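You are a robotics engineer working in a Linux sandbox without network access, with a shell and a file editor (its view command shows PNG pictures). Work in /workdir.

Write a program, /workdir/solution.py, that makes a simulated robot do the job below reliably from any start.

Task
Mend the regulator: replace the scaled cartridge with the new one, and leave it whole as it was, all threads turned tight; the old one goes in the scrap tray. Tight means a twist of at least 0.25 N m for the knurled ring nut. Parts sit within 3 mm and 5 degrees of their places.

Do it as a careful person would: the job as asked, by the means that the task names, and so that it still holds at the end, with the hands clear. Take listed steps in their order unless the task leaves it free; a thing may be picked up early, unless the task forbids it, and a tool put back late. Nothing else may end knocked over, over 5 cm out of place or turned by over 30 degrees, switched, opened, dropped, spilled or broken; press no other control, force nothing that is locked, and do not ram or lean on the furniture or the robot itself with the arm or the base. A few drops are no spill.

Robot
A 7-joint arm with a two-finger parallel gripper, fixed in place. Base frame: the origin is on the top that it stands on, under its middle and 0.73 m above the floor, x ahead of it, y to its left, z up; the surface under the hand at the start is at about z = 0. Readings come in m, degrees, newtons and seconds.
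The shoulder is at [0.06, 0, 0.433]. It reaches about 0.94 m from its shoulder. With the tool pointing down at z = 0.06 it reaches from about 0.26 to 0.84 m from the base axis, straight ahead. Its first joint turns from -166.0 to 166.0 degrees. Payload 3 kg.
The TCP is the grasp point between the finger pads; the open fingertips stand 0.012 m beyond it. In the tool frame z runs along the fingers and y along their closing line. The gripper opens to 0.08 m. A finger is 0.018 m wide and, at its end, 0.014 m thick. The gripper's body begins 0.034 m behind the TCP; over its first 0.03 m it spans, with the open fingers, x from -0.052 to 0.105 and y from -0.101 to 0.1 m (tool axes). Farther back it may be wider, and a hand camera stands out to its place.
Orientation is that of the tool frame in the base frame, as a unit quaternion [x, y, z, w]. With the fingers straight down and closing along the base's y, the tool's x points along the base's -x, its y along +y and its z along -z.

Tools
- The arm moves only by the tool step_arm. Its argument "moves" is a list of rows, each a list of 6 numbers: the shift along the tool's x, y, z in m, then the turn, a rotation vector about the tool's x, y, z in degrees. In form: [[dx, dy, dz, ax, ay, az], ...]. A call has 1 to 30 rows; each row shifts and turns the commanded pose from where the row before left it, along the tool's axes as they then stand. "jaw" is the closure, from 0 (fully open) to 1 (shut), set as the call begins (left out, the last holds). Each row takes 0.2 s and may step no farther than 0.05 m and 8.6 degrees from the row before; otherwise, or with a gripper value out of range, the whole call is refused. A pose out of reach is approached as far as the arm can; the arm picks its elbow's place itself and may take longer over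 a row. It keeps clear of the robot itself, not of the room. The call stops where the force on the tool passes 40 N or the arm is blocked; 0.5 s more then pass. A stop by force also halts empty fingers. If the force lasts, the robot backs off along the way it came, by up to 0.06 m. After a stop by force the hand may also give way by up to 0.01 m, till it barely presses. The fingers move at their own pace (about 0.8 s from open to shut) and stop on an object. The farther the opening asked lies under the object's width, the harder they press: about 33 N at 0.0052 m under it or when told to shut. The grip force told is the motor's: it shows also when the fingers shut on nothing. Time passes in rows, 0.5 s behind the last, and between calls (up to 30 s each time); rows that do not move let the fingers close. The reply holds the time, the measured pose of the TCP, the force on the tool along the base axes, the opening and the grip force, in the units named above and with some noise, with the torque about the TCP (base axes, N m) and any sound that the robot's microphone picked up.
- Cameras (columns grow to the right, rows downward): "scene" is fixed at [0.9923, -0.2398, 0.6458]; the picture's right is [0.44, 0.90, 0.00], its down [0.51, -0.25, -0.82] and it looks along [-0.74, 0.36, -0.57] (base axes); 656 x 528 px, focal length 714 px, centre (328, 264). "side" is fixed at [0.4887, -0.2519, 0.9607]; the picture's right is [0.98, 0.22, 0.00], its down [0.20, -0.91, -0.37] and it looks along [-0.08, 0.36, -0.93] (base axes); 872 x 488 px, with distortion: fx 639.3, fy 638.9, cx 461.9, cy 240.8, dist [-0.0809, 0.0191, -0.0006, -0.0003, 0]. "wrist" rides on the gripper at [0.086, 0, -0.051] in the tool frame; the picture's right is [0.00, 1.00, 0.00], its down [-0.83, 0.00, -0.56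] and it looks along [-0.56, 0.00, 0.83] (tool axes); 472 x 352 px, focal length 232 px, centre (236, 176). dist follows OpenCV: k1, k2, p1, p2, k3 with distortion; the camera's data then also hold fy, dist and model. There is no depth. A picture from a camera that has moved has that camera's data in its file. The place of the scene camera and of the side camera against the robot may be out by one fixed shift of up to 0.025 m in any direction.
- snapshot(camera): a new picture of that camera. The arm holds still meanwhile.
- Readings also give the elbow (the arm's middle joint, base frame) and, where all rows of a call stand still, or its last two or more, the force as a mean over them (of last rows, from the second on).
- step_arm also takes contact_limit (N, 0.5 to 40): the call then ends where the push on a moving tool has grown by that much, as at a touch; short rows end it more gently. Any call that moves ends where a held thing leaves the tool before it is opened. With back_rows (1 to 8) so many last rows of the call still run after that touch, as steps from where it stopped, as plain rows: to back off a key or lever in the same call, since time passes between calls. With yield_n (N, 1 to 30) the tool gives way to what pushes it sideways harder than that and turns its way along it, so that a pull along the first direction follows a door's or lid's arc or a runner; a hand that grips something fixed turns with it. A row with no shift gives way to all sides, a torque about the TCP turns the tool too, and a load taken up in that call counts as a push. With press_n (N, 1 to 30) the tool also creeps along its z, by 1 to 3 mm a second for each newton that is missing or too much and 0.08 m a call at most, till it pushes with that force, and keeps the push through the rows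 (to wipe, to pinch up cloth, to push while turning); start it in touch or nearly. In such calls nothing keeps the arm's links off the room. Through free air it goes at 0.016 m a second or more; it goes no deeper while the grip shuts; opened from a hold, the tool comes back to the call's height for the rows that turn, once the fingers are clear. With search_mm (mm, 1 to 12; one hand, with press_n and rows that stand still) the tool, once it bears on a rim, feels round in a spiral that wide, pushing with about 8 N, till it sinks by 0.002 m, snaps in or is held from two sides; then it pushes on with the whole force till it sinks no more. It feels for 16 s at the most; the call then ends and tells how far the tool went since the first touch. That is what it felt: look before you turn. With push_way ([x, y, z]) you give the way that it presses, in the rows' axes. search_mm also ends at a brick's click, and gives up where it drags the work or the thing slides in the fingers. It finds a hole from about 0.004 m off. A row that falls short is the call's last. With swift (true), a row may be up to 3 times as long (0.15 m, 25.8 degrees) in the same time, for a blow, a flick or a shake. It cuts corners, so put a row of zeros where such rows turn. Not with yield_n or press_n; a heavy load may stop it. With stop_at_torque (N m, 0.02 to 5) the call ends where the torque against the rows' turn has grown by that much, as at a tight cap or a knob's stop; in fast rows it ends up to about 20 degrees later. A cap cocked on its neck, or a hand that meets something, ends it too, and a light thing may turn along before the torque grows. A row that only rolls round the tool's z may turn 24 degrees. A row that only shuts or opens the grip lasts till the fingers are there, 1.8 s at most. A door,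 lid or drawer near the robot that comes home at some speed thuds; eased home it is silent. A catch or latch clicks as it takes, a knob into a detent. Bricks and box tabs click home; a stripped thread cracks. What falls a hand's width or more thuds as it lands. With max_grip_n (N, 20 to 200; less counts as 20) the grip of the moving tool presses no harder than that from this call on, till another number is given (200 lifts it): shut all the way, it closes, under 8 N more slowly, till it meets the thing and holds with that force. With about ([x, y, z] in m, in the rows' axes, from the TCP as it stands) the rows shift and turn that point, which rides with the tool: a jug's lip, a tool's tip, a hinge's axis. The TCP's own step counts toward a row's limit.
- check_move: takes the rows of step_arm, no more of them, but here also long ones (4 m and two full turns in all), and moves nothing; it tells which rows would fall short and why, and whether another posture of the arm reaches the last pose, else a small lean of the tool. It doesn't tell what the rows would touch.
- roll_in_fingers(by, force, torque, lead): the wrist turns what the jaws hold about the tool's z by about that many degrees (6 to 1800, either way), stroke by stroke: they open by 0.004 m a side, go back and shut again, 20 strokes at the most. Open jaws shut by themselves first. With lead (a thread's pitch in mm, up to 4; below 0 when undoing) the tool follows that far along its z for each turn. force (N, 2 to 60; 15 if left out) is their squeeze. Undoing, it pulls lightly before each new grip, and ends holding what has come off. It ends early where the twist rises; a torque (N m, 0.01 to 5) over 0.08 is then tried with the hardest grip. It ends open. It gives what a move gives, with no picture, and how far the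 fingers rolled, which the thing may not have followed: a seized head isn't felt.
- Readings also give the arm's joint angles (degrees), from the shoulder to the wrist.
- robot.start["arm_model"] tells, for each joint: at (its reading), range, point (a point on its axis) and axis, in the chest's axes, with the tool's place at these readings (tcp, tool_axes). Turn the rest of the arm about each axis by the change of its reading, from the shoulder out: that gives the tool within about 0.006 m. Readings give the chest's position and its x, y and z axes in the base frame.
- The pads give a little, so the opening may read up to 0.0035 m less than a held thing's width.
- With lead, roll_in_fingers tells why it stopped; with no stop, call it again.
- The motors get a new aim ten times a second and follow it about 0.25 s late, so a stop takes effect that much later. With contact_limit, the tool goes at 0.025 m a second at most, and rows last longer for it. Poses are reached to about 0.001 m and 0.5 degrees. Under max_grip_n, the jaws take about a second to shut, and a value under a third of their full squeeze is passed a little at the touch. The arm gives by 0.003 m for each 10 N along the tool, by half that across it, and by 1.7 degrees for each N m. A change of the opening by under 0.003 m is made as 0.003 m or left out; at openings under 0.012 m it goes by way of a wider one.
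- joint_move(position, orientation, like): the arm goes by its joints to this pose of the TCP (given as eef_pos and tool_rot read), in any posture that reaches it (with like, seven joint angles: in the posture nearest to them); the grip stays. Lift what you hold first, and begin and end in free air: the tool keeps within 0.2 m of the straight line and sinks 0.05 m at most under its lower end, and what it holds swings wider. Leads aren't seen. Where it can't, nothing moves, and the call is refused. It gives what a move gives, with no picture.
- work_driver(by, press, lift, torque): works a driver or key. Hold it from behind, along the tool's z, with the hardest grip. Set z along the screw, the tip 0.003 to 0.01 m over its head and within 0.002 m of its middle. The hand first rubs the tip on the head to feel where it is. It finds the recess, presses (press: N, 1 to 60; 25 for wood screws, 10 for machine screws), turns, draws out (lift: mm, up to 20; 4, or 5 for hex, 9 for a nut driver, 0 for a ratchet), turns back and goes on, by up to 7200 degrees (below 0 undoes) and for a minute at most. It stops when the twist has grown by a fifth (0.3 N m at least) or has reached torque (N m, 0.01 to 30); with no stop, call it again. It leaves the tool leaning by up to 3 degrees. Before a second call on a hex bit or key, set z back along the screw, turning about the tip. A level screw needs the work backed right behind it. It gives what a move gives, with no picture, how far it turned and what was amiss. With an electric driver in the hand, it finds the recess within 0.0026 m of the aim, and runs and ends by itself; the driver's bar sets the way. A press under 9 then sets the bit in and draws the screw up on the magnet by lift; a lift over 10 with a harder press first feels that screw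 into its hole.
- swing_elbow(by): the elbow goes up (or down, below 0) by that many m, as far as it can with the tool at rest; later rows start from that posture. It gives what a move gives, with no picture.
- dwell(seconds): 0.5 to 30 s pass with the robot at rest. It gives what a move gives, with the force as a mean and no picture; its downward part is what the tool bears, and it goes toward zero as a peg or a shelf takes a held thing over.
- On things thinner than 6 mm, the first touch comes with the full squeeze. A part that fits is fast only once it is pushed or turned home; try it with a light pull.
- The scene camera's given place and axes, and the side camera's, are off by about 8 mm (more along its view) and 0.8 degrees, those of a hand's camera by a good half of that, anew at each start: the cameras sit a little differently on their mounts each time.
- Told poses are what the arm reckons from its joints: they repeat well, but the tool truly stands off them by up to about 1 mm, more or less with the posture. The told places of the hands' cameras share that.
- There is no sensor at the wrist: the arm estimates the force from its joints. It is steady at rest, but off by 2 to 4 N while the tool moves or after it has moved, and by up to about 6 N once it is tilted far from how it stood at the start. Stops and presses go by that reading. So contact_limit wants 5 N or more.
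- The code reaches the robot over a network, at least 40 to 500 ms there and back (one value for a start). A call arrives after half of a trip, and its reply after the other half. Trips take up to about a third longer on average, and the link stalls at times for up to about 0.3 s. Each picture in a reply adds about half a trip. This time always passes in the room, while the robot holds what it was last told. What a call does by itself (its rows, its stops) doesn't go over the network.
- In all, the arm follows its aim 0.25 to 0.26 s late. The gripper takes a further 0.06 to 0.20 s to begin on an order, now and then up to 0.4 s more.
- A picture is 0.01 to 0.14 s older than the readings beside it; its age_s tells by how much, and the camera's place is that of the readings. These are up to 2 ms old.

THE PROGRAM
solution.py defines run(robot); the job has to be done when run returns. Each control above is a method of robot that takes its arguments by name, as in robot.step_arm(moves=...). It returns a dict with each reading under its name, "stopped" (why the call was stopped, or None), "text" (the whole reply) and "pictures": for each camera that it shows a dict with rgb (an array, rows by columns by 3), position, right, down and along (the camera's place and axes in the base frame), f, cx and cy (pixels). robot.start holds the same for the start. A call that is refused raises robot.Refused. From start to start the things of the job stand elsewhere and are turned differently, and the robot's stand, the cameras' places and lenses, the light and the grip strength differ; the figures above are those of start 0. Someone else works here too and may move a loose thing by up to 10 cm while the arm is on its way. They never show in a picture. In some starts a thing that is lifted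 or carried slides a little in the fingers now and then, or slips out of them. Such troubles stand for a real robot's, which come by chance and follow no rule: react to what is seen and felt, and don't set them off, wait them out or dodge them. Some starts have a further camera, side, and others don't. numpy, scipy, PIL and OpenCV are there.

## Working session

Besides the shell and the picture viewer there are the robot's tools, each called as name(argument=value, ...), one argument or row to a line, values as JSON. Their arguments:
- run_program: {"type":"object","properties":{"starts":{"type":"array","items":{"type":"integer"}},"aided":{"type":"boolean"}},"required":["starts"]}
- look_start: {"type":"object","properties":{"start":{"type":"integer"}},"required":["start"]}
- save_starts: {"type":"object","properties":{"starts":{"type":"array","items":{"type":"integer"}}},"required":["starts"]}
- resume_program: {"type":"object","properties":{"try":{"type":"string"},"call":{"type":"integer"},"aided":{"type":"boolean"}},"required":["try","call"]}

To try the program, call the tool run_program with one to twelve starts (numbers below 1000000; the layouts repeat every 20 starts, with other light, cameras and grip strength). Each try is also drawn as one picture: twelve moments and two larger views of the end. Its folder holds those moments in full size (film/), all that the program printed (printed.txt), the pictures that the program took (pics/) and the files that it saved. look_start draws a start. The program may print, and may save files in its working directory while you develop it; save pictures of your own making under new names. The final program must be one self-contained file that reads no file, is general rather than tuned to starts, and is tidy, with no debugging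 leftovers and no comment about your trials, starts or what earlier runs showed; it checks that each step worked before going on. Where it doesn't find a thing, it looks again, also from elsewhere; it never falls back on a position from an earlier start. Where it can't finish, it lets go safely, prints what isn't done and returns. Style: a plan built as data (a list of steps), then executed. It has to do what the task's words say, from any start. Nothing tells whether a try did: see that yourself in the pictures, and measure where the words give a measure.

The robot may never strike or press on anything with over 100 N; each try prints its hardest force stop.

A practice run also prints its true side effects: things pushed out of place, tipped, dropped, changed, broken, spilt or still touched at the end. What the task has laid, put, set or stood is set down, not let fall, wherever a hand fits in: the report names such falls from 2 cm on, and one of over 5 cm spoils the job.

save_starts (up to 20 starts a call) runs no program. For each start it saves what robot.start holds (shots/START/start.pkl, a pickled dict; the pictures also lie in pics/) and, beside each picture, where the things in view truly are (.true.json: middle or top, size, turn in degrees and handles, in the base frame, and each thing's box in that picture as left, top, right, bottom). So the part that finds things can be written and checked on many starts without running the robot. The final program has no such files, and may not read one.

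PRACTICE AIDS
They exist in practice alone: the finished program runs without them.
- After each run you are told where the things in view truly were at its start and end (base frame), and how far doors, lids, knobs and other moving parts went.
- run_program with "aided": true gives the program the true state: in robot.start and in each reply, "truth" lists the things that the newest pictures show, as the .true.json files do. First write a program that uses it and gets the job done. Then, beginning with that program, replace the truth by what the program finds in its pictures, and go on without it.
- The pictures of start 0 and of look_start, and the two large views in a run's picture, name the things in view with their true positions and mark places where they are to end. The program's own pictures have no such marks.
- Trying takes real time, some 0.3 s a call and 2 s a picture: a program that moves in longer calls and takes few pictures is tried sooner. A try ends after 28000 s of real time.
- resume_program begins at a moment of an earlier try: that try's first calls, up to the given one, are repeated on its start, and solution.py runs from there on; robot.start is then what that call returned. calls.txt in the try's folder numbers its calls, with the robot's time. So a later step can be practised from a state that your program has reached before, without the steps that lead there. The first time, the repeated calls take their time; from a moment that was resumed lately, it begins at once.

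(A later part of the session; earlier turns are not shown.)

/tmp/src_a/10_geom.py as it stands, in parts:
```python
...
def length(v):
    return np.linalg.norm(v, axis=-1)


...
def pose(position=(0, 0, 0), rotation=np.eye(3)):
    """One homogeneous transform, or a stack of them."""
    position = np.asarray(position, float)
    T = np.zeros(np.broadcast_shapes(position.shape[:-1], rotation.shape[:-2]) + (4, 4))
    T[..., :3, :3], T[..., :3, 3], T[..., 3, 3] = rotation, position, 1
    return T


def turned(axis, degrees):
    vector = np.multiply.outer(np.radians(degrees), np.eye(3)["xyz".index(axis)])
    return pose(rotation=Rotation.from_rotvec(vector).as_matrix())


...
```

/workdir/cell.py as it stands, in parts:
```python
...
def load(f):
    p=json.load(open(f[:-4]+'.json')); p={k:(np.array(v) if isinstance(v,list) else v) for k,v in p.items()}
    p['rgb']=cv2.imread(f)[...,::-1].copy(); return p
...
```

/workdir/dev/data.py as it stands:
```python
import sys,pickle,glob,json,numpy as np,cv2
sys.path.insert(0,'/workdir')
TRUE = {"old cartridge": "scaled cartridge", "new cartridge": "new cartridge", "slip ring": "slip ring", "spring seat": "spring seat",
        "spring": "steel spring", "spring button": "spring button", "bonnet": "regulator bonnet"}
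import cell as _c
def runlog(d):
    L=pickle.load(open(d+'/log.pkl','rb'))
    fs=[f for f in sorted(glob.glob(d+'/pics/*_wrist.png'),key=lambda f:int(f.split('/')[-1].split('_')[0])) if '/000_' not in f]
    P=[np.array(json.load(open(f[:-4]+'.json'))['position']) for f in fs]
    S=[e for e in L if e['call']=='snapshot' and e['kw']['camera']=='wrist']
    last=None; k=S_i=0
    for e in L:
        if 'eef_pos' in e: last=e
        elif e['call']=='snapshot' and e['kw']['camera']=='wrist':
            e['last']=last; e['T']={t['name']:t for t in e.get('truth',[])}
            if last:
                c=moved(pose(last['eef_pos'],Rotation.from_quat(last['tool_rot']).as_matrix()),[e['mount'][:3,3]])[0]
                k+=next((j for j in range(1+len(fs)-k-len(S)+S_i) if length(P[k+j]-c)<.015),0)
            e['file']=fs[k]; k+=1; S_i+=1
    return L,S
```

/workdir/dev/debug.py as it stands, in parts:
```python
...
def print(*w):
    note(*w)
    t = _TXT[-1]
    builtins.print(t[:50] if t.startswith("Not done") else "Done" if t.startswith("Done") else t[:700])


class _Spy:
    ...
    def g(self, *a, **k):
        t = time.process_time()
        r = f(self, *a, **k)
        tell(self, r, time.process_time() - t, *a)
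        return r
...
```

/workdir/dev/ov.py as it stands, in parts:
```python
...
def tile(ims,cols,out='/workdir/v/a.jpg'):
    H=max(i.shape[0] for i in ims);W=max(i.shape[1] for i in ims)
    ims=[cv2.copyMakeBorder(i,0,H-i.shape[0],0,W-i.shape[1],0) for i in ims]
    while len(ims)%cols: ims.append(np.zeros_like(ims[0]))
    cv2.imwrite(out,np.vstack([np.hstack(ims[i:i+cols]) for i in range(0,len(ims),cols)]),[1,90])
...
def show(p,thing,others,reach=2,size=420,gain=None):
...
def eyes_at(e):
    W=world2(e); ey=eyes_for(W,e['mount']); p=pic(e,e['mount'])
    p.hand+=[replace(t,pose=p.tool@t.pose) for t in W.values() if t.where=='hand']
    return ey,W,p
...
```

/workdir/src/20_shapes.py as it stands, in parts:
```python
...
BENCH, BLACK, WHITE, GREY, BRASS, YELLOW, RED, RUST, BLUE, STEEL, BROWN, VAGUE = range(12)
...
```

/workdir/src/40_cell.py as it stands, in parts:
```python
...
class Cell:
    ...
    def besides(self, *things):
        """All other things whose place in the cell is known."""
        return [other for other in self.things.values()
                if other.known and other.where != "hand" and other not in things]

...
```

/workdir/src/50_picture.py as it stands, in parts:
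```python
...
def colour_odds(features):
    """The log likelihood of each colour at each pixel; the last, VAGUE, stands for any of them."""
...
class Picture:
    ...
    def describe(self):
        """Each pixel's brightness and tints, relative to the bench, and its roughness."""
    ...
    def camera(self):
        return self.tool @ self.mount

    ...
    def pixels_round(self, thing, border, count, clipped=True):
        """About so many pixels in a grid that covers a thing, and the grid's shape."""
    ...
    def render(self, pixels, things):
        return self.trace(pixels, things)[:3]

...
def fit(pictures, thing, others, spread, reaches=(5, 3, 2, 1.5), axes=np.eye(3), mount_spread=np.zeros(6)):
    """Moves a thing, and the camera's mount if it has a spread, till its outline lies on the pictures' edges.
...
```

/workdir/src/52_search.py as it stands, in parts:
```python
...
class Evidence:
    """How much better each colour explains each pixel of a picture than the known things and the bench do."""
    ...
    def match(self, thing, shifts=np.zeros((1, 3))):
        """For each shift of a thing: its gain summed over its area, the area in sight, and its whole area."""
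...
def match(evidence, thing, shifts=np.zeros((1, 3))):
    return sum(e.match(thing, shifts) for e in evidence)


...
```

View /workdir/v/a.jpg

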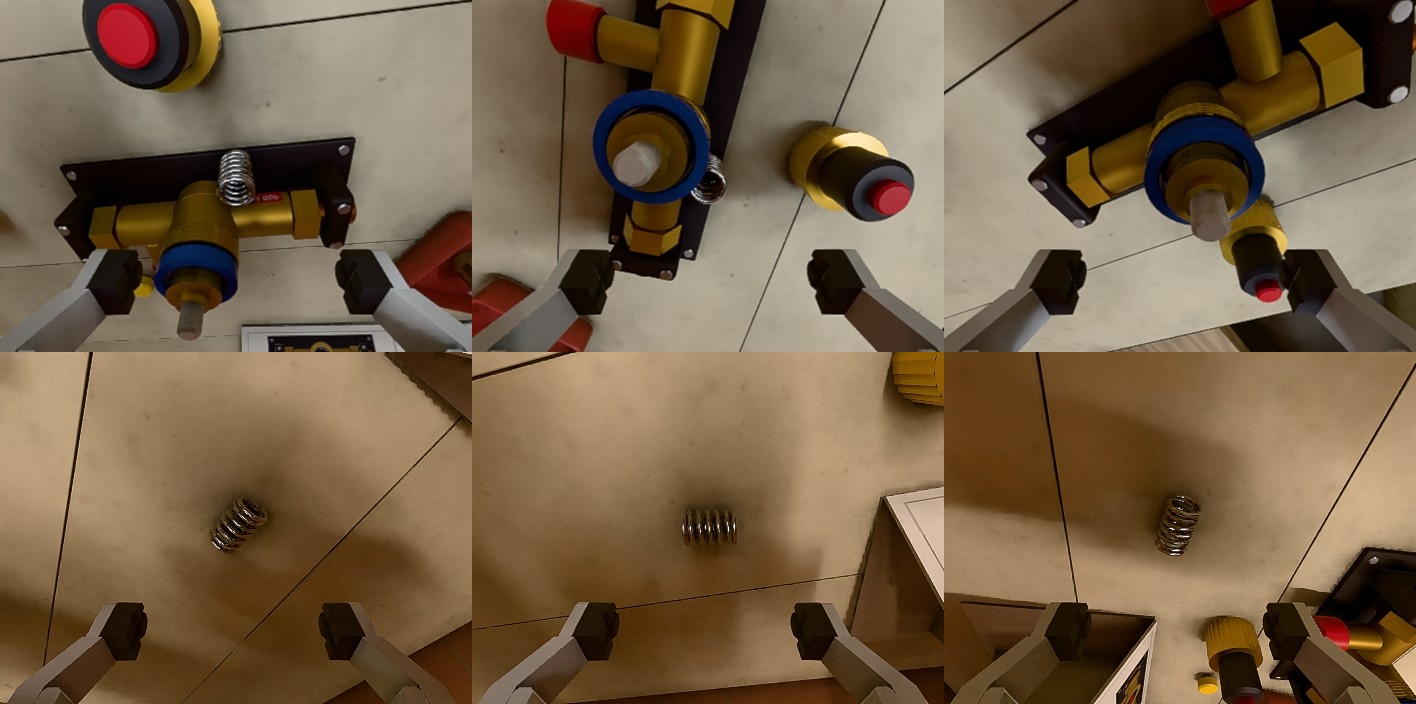

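```bash
cd /workdir; export OMP_NUM_THREADS=1; grep -A14 "373 search" runs/058_start217/log.txt | grep search\ [0-9] | cut -c1-170;  grep -A14 "274 DROP" runs/058_start216/log.txt | grep search\ [0-9] | cut -c1-170; cat > /tmp/a.py <<'EOF'
exec(open('/workdir/dev/ov.py').read())
ims=[]
L,S=runlog(glob.glob('/workdir/runs/058_start217')[0])
for e in [x for x in S if 353<x['n']<=364]:
    ey,W,p=eyes_at(e); t=W['spring']; known=ey.cell.besides(t)
    t.pose=pose((.404,.128,.0125))@turned('z',81)@turned('y',90)@pose(-t.core)
    px,shape=p.pixels_round(t,0,700); dep,own,col=p.render(px,[t]+known+p.hand); on=own==0
    f=p.describe(); q=np.rint(px[on]).astype(int); F=f[q[:,1],q[:,0]]
    print(np.percentile(F,[10,50,90],axis=0).round(2).T.tolist()); print(p.odds[q[:,1],q[:,0]].mean(0).round(1))
    ev=[Evidence(p,known,ey.on_bench)]; g=match(ev,t)[:,0]; print(g[0]/g[1], fit([p],t,known,(.002,)*3+(0,0,.1),(3,2,2)).mean())
    ims.append(show(p,t,known,size=330))
tile(ims,3)
EOF
python3 /tmp/a.py
```

```text
      373 search 2 True spring [0.76 1.11 1.  ] [397, 136, 35] tilt 144 BAD (9.7, 54) cpu 5
      384 search 3 False spring [ 0.31 -0.27  1.  ] [397, 136, 35] tilt 144 BAD (9.7, 54) cpu 14
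      389 search 2 False spring [ 0.   -2.89  0.03] [397, 136, 35] tilt 144 BAD (9.7, 54) cpu 27
      393 search 2 True spring [0.88 0.83 0.83] [406, 303, 28] tilt 43 BAD (177.4, 47) cpu 7
      401 search 3 False spring [0.   0.18 0.01] [406, 303, 28] tilt 43 BAD (177.4, 47) cpu 11
      285 search 2 False spring button [ 0.   -1.44  0.  ] [209, 248, 2] tilt 0 BAD (564.3, 180) cpu 33
      289 search 2 False spring button [0. 0. 0.] [209, 248, 2] tilt 0 BAD (564.3, 180) cpu 33
      293 search 2 True spring button [0.73 1.47 0.89] [317, 338, 5] tilt 44 BAD (650.2, 136) cpu 10
      304 search 3 False spring button [0.   0.47 0.1 ] [317, 338, 5] tilt 44 cpu 12
      309 search 2 False spring button [ 0.48 -2.19  0.67] [317, 338, 5] tilt 44 cpu 25
      313 search 2 False spring button [ 0.48 -2.19  0.67] [317, 338, 5] tilt 44 cpu 0
[[-1.57, -0.94, -0.58], [0.01, 0.15, 0.31], [-0.52, -0.27, 0.1], [-1.28, -0.42, 0.17]]
[-1.7  0.6 -0.8  2.  -0.6 -1.5 -1.8 -1.4 -1.8  1.1 -0.1  1.2]
0.3545996684542769 0.5384615384615384
[[-1.51, -0.97, -0.6], [0.03, 0.19, 0.32], [-0.64, -0.35, 0.06], [-1.57, -0.46, 0.03]]
[-1.8  0.2 -1.1  1.9 -0.  -1.4 -1.8 -1.4 -1.9  0.5  0.5  1.1]
-0.14922604790976232 0.4835164835164835
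[[-1.39, -0.93, -0.48], [-0.01, 0.16, 0.29], [-0.56, -0.29, 0.09], [-1.1, -0.5, -0.13]]
[-1.6  0.5 -0.8  2.3 -0.3 -1.2 -1.6 -1.3 -1.7  1.1  0.1  1.3]
0.2942152753140122 0.7417582417582418
```

View /workdir/v/a.jpg

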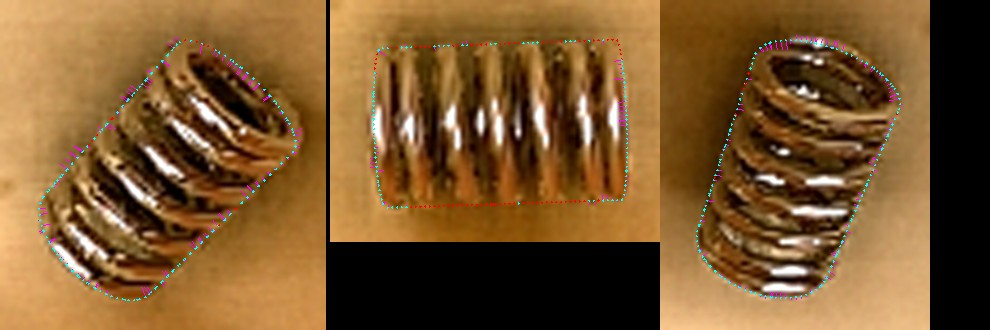

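```bash
cd /workdir; export OMP_NUM_THREADS=1; cat > /tmp/a.py <<'EOF'
exec(open('/workdir/dev/ov.py').read())
rs=np.random.RandomState(0); out=[]
for d in sorted(glob.glob('/workdir/runs/0[35][2348]_start*')):
    try: L,S=runlog(d)
    except Exception: continue
    got=[]
    for e in S:
        T=e['T'].get('steel spring'); P,where,known=e['things']['spring']
        if not T or where=='hand': continue
        if T['tilt']<3 and known and where in('bench','regulator') and length(P[:2,3]-T['centre'][:2])<.002 and e['things']['bonnet'][1]!='regulator': got.append((e,P,0))
        elif abs(T['tilt']-90)<3 and T['centre'][2]<.015: got.append((e,pose(T['centre'])@turned('z',T['yaw']+90)@turned('y',90)@pose((0,0,-.0192)),1))
    lying=[g for g in got if g[2]]; st=[g for g in got if not g[2]]
    for e,P,ly in lying[:12]+[st[i] for i in rs.permutation(len(st))[:5]]:
        ey,W,p=eyes_at(e); t=W['spring']; t.pose=P; known=ey.cell.besides(t)
        dist=length(p.camera[:3,3]-t.middle)
        if dist>.36: continue
        px,shape=p.pixels_round(t,0,500)
        if not len(px): continue
        dep,own,col=p.render(px,[t]+known+p.hand); on=cv2.erode(np.uint8(own==0).reshape(shape),np.ones((3,3),np.uint8)).ravel()>0
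        if on.sum()<100: continue
        q=np.rint(px[on]).astype(int); out.append((d[-12:],e['n'],ly,dist,p.describe()[q[:,1],q[:,0]]))
pickle.dump(out,open('/workdir/v/steel.pkl','wb')); print(len(out),sum(o[2] for o in out))
EOF
time python3 /tmp/a.py; cat > /tmp/b.py <<'EOF'
exec(open('/workdir/dev/ov.py').read())
out=pickle.load(open('/workdir/v/steel.pkl','rb'))
def gain(F):
    o=colour_odds(F[None])[0]; return np.maximum(o[:,STEEL]-np.maximum(o[:,VAGUE]-.5,o[:,BENCH]),-3).mean()
for ly in (0,1):
  for lo,hi in ((0,.2),(.2,.4)):
    s=[o for o in out if o[2]==ly and lo<o[3]<=hi]; g=[gain(o[4]) for o in s]; F=np.vstack([o[4] for o in s])
    print(ly,lo,len(s),'gain',np.percentile(g,[0,5,25,50]).round(2),'F',np.percentile(F,[10,50,90],axis=0).round(2).T.tolist())
F=np.vstack([o[4] for o in out if gain(o[4])<1]); print(len(F),F.mean(0),F.std(0)); 
X=F-F.mean(0); a=np.linalg.lstsq(X[:,:1],X[:,1],rcond=None)[0]; b=np.linalg.lstsq(X[:,:2],X[:,2],rcond=None)[0]; print(a,(X[:,1]-X[:,:1]@a).std(),b,(X[:,2]-X[:,:2]@b).std())
EOF
python3 /tmp/b.py
```

```text
175 19
0 0 74 gain [-0.3   0.64  1.32  1.84] F [[-1.51, -0.84, -0.15], [-0.07, 0.06, 0.28], [-0.33, 0.02, 0.16], [-1.41, -0.57, -0.03]]
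0 0.2 82 gain [0.04 1.4  2.02 2.2 ] F [[-1.23, -0.6, -0.04], [-0.07, -0.01, 0.18], [-0.2, 0.06, 0.16], [-1.23, -0.59, -0.13]]
1 0 13 gain [0.14 0.41 1.03 1.26] F [[-1.56, -0.91, -0.35], [-0.06, 0.1, 0.26], [-0.42, -0.11, 0.17], [-1.14, -0.34, 0.12]]
1 0.2 6 gain [1.23 1.26 1.46 1.88] F [[-1.29, -0.81, -0.27], [-0.09, 0.04, 0.22], [-0.38, 0.0, 0.2], [-0.84, -0.33, -0.07]]
2876 [-0.88157576  0.15392044 -0.21515569 -0.92565495] [0.50532454 0.13047437 0.26224387 0.816958  ]
[-0.18309997] 0.09199281 [-0.01909081 -1.393848  ] 0.19517568
real	0m28.686s
user	0m26.827s
sys	0m0.699s
```

```bash
cd /workdir && ls && wc -l src/* && cat src/00_head* src/10_geom* src/20_shapes*
```

```text
__pycache__
ba.py
bak
cell.py
dev
lib_motion.py
mont.py
pics
runs
shots
solution.py
src
start0
v
   36 src/00_head.py
   69 src/10_geom.py
  161 src/20_shapes.py
  134 src/30_arm.py
  235 src/40_cell.py
  242 src/50_picture.py
  172 src/52_search.py
  116 src/55_eyes.py
  152 src/60_hand.py
  258 src/62_carry.py
  256 src/64_job.py
   36 src/70_plan.py
 1867 total
"""Mend the pressure regulator: swap its scaled cartridge for the new one.

The job is the list PLAN at the end of this file. The things are found by fitting their known
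shapes to the wrist camera's pictures. Lengths are in metres and angles in degrees, unless said otherwise.
"""
from contextlib import suppress
from dataclasses import dataclass, replace
from itertools import product

import cv2
import numpy as np
from scipy.spatial.transform import Rotation


class Trouble(Exception):
    """A step cannot be finished."""


class Setback(Trouble):
    """Something went amiss that a fresh look and another try may mend."""


class Stuck(Setback):
    """A gripped part is held fast where it is."""


class Cramped(Trouble):
    """The hand has no room at a part."""


class Missing(Trouble):
    """A thing is nowhere to be seen."""


# ---------------------------------------------------------------- geometry

MM = 0.001
UP = np.array([0.0, 0.0, 1.0])
inverse = np.linalg.inv


def length(v):
    return np.linalg.norm(v, axis=-1)


def unit(v):
    return v / np.maximum(length(v), 1e-12)[..., None]


def wrapped(degrees):
    return (degrees + 180) % 360 - 180


def bearing(v):
    return np.degrees(np.arctan2(v[..., 1], v[..., 0]))


def pose(position=(0, 0, 0), rotation=np.eye(3)):
    """One homogeneous transform, or a stack of them."""
    position = np.asarray(position, float)
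    T = np.zeros(np.broadcast_shapes(position.shape[:-1], rotation.shape[:-2]) + (4, 4))
    T[..., :3, :3], T[..., :3, 3], T[..., 3, 3] = rotation, position, 1
    return T


def turned(axis, degrees):
    vector = np.multiply.outer(np.radians(degrees), np.eye(3)["xyz".index(axis)])
    return pose(rotation=Rotation.from_rotvec(vector).as_matrix())


def nudge(twist):
    """The transform of a shift and a rotation vector in radians."""
    return pose(twist[:3], Rotation.from_rotvec(twist[3:]).as_matrix())


def moved(T, points):
    return np.asarray(points) @ np.swapaxes(T[..., :3, :3], -1, -2) + T[..., None, :3, 3]


def raised(T, height):
    return pose(np.multiply.outer(height, UP)) @ T


def tilt(T):
    return np.degrees(np.arccos(np.clip(T[..., 2, 2], -1, 1)))


def pointing(heading, lean=0.0):
    """The tool pointing down, its camera looking along heading and swung upward by lean."""
    return turned("z", heading) @ turned("y", 180 + np.asarray(lean))


def stance(T):
    """The heading and the lean of a tool pose."""
    heading = wrapped(bearing(T[..., :3, 1]) - 90)
    return heading, np.degrees(np.arctan2(T[..., 2, 0], -T[..., 2, 2]))


def grid(*axes):
    return np.stack(np.meshgrid(*axes, indexing="ij"), -1).reshape(-1, len(axes))


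CIRCLE = turned("z", np.arange(0, 360, 22.5))[:, :3, 0]


# ---------------------------------------------------------------- shapes

BENCH, BLACK, WHITE, GREY, BRASS, YELLOW, RED, RUST, BLUE, STEEL, BROWN, VAGUE = range(12)


class Cone:
    """The surface that the line from (r0, z0) to (r1, z1) sweeps round the z axis of frame."""

    def __init__(self, start, end, colour, frame):
        self.start, self.step = np.array(start), np.subtract(end, start)
        self.colour, self.inward, self.facing = colour, inverse(frame), round(bearing(self.step)) % 360
        self.radius = max(start[0], end[0])
        self.low, self.high = sorted((start[1], end[1]))
        self.points = moved(frame, np.vstack([CIRCLE * r + z * UP for r, z in (start, end)]))

    def hit(self, origin, rays):
        o, d = moved(self.inward, origin[None])[0], rays @ self.inward[:3, :3].T
        b, a = unit(self.step) * (-1, 1)
        w0, w1 = a * self.start[0] + b * (self.start[1] - o[2]), -b * d[:, 2]
        A, B, C = d[:, 0] ** 2 + d[:, 1] ** 2, d[:, :2] @ o[:2], o[:2] @ o[:2]
        square = a * a * (B * B - A * C) + A * w0 * w0 - 2 * B * w0 * w1 + C * w1 * w1
        root = a * np.sqrt(np.maximum(square, 0)) * np.array([[-1], [1]])
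        t = (w0 * w1 - a * a * B + root) / (a * a * A - w1 * w1 + 1e-15)
        r = np.sqrt(np.maximum(A * t * t + 2 * B * t + C, 0)) - self.start[0]
        z = o[2] + t * d[:, 2] - self.start[1]
        along = (r * self.step[0] + z * self.step[1]) / (self.step @ self.step)
        on = (square >= 0) & (t > 0) & (along >= 0) & (along <= 1) & (np.abs(a * r + b * z) < 1e-5)
        return np.where(on, t, np.inf).min(0)

    def distance(self, points):
        p = moved(self.inward, points)
        return np.hypot(np.maximum(length(p[:, :2]) - self.radius, 0),
                        p[:, 2] - np.clip(p[:, 2], self.low, self.high))


class Box:
    """A block between two corners, given in mm in the axes of frame."""

    def __init__(self, corner, opposite, colour, frame=pose()):
        self.low, self.high = np.sort([corner, opposite], 0) * MM
        self.colour, self.inward, self.facing = colour, inverse(frame), 0
        self.points = moved(frame, grid(*zip(self.low, self.high)))

    def hit(self, origin, rays):
        o, d = moved(self.inward, origin[None])[0], rays @ self.inward[:3, :3].T + 1e-12
        one, other = (self.low - o) / d, (self.high - o) / d
        near, far = np.minimum(one, other).max(1), np.maximum(one, other).min(1)
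        return np.where((near < far) & (near > 0), near, np.inf)

    def distance(self, points):
        p = moved(self.inward, points)
        return length(p - np.clip(p, self.low, self.high))


def lathe(*profile, frame=pose()):
    """Cones through the points (r, z, colour up to this point) of a profile in mm."""
    return [Cone(np.multiply(a[:2], MM), np.multiply(b[:2], MM), b[2], frame)
            for a, b in zip(profile, profile[1:])]


def rod(radius, low, high, colour, frame=pose()):
    return lathe((0, low), (radius, low, colour), (radius, high, colour), (0, high, colour), frame=frame)


def cartridge_shape(body, flange):
    return lathe((0, 0.5), (14.5, 0.5, body), (14.5, 9, body), (14.5, 24, VAGUE), (14.5, 39.3, body),
                 (22.9, 39.3, flange), (22.9, 42, flange), (16.3, 42, flange), (16.3, 45.6, body), (15.3, 46.6, body),
                 (5.9, 46.6, body), (5.9, 74.3, body), (4.9, 75.3, body), (0, 75.3, body))


def bare_bonnet_shape(frame=pose()):
    return lathe((0, 60), (16, 60, BLACK), (16, 0, BLACK), (23.5, 0, BLACK), (23.5, 5, BLACK), (18.4, 5, BLACK),
                 (18.2, 61.5, BLACK), (14.8, 65.3, BLACK), (8.9, 65.3, BLACK), (8.9, 71.2, RED), (7.9, 72.2, RED),
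                 (0, 72.2, RED), frame=frame)


def nut_shape(inside, frame=pose()):
    return lathe((25.3, 0), (27.2, 0, BRASS), (27.2, 33, BRASS), (19.1, 33, BRASS), (19.1, 28, inside),
                 (25.3, 28, inside), (25.3, 0, inside), frame=frame)


def bonnet_shape(nut, foot=0):
    """The bonnet with the ring nut round it, the nut's foot so many mm over its own."""
    return bare_bonnet_shape(pose(foot * MM * UP)) + nut_shape(VAGUE, pose((foot + nut) * MM * UP))


def nut_height(shape):
    """How far the ring nut's foot is over the bonnet's in one of these shapes."""
    return shape[-1].points[-1, 2]


def regulator_shape():
    pipe, branch = pose((0, 0, 0.0338)) @ turned("y", 90), pose((0.0417, 0, 0.0338)) @ turned("x", -90)
    shape = [Box((-113.3, -39.1, 0), (113.3, 39.1, 5), BLACK)]
    shape += rod(15.5, -62, 62, BRASS, pipe) + rod(10.7, 0, 45.7, BRASS, branch) + rod(13, 45.7, 66.7, RED, branch)
    shape += lathe((0, 13), (21.5, 13, BRASS), (21.5, 55, BRASS), (24, 55, BRASS), (24, 72, BRASS), (15, 72, BRASS),
                   (15, 35, VAGUE), (0, 35, VAGUE))
    for side in (-1, 1):
        shape += rod(20, 58 * side, 80 * side, VAGUE, pipe) + rod(12, 79 * side, 104 * side, VAGUE, pipe)
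        shape += [Box((84 * side, -22.8, 4), (97.2 * side, 22.8, 49.7), BLACK)]
    return shape


def tray_shape():
    shape = [Box((-63, -43, 0), (63, 43, 4), RUST), Box((-54, -52, 0), (54, 52, 4), RUST)]
    for side in (-1, 1):
        shape += [Box((62 * side, -46, 3), (65.7 * side, 46, 28), RUST),
                  Box((-57, 51 * side, 3), (57, 54.8 * side, 28), RUST)]
        for x in (0.057, -0.057):
            shape += rod(7, 3, 28, RUST, pose((x, 0.046 * side, 0)))
    return shape


def leaflet_shape():
    """A leaning board. Its origin lies under the drawing of the regulator from above."""
    board = pose((-0.101, -0.019, 0)) @ turned("x", 60)
    return [Box(*corners, colour, board) for *corners, colour in (
        ((-210, 0, -3), (210, 305, 0), WHITE), ((-202, 84, 0), (202, 298, 0.1), VAGUE),
        ((-152, 14, 0), (-48, 84, 0.1), VAGUE), ((28, 13, 0), (174, 63, 0.1), BLACK),
        ((50, 26, 0), (152, 49, 0.2), BRASS), ((83, 20, 0), (119, 56, 0.3), VAGUE),
        ((120, 49, 0), (135, 66, 0.2), BRASS), ((119, 66, 0), (136, 81, 0.2), RED))]


def finger_shape(opening):
    """What the wrist camera sees of the fingers, in the tool frame."""
    shape, gap = [], opening / MM / 2
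    for side in (-1, 1):
        shape += [Box((-10, (gap - 0.3) * side, -12), (10, (gap + 16) * side, 13), VAGUE),
                  Box((-11, (gap + 3) * side, -50), (11, (gap + 30) * side, -4), VAGUE)]
    return shape


SHAPES = {
    "stand": [Box((-216, -115, 0), (148, 228, 100), VAGUE)] + rod(95, 0, 430, VAGUE, pose((0.04, 0, 0))),
    "walls": [Box((-850, 490, 0), (690, 590, 1000), VAGUE), Box((590, -400, 0), (690, 490, 1000), VAGUE),
              Box((-850, -400, 0), (-750, 490, 1000), VAGUE)],
    "regulator": regulator_shape(),
    "tray": tray_shape(),
    "leaflet": leaflet_shape(),
    "old cartridge": cartridge_shape(BROWN, GREY),
    "new cartridge": cartridge_shape(WHITE, BLACK),
    "slip ring": lathe((17.8, 0), (23.2, 0, BLUE), (23.2, 8.2, BLUE), (17.8, 8.2, BLUE), (17.8, 0, BLUE)),
    "spring seat": lathe((6, 0), (14.8, 0, BRASS), (14.8, 11.3, BRASS), (8.6, 11.3, BRASS), (8.6, 16.2, BRASS),
                         (6, 16.2, BRASS), (6, 0, BRASS)),
    "spring": lathe((9, 1.5), (12.1, 1.5, STEEL), (12.1, 37, STEEL), (9, 37, STEEL), (9, 1.5, STEEL)),
    "spring button": lathe((0, 0.5), (8.6, 0.5, YELLOW), (8.6, 5.6, YELLOW), (13.2, 5.6, YELLOW), (13.2, 14.2, YELLOW),
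                           (11.2, 15.8, YELLOW), (0, 15.8, YELLOW)),
    "bonnet": bonnet_shape(-23),
    "bare bonnet": bare_bonnet_shape(),
    "ring nut": nut_shape(BRASS),
}
CREASED = ("slip ring", "spring seat", "spring button", "ring nut")  # these show where their faces meet
WHOLE = SHAPES["regulator"] + bonnet_shape(-23, 87)
NUT_LOOSE = {"regulator": bonnet_shape(-17), "bench": bonnet_shape(0)}


def shape_at(name, where):
    """A part's shape where it rests: the loose ring nut rides up on the bonnet."""
    return NUT_LOOSE.get(where, SHAPES[name]) if name == "bonnet" else SHAPES[name]
```

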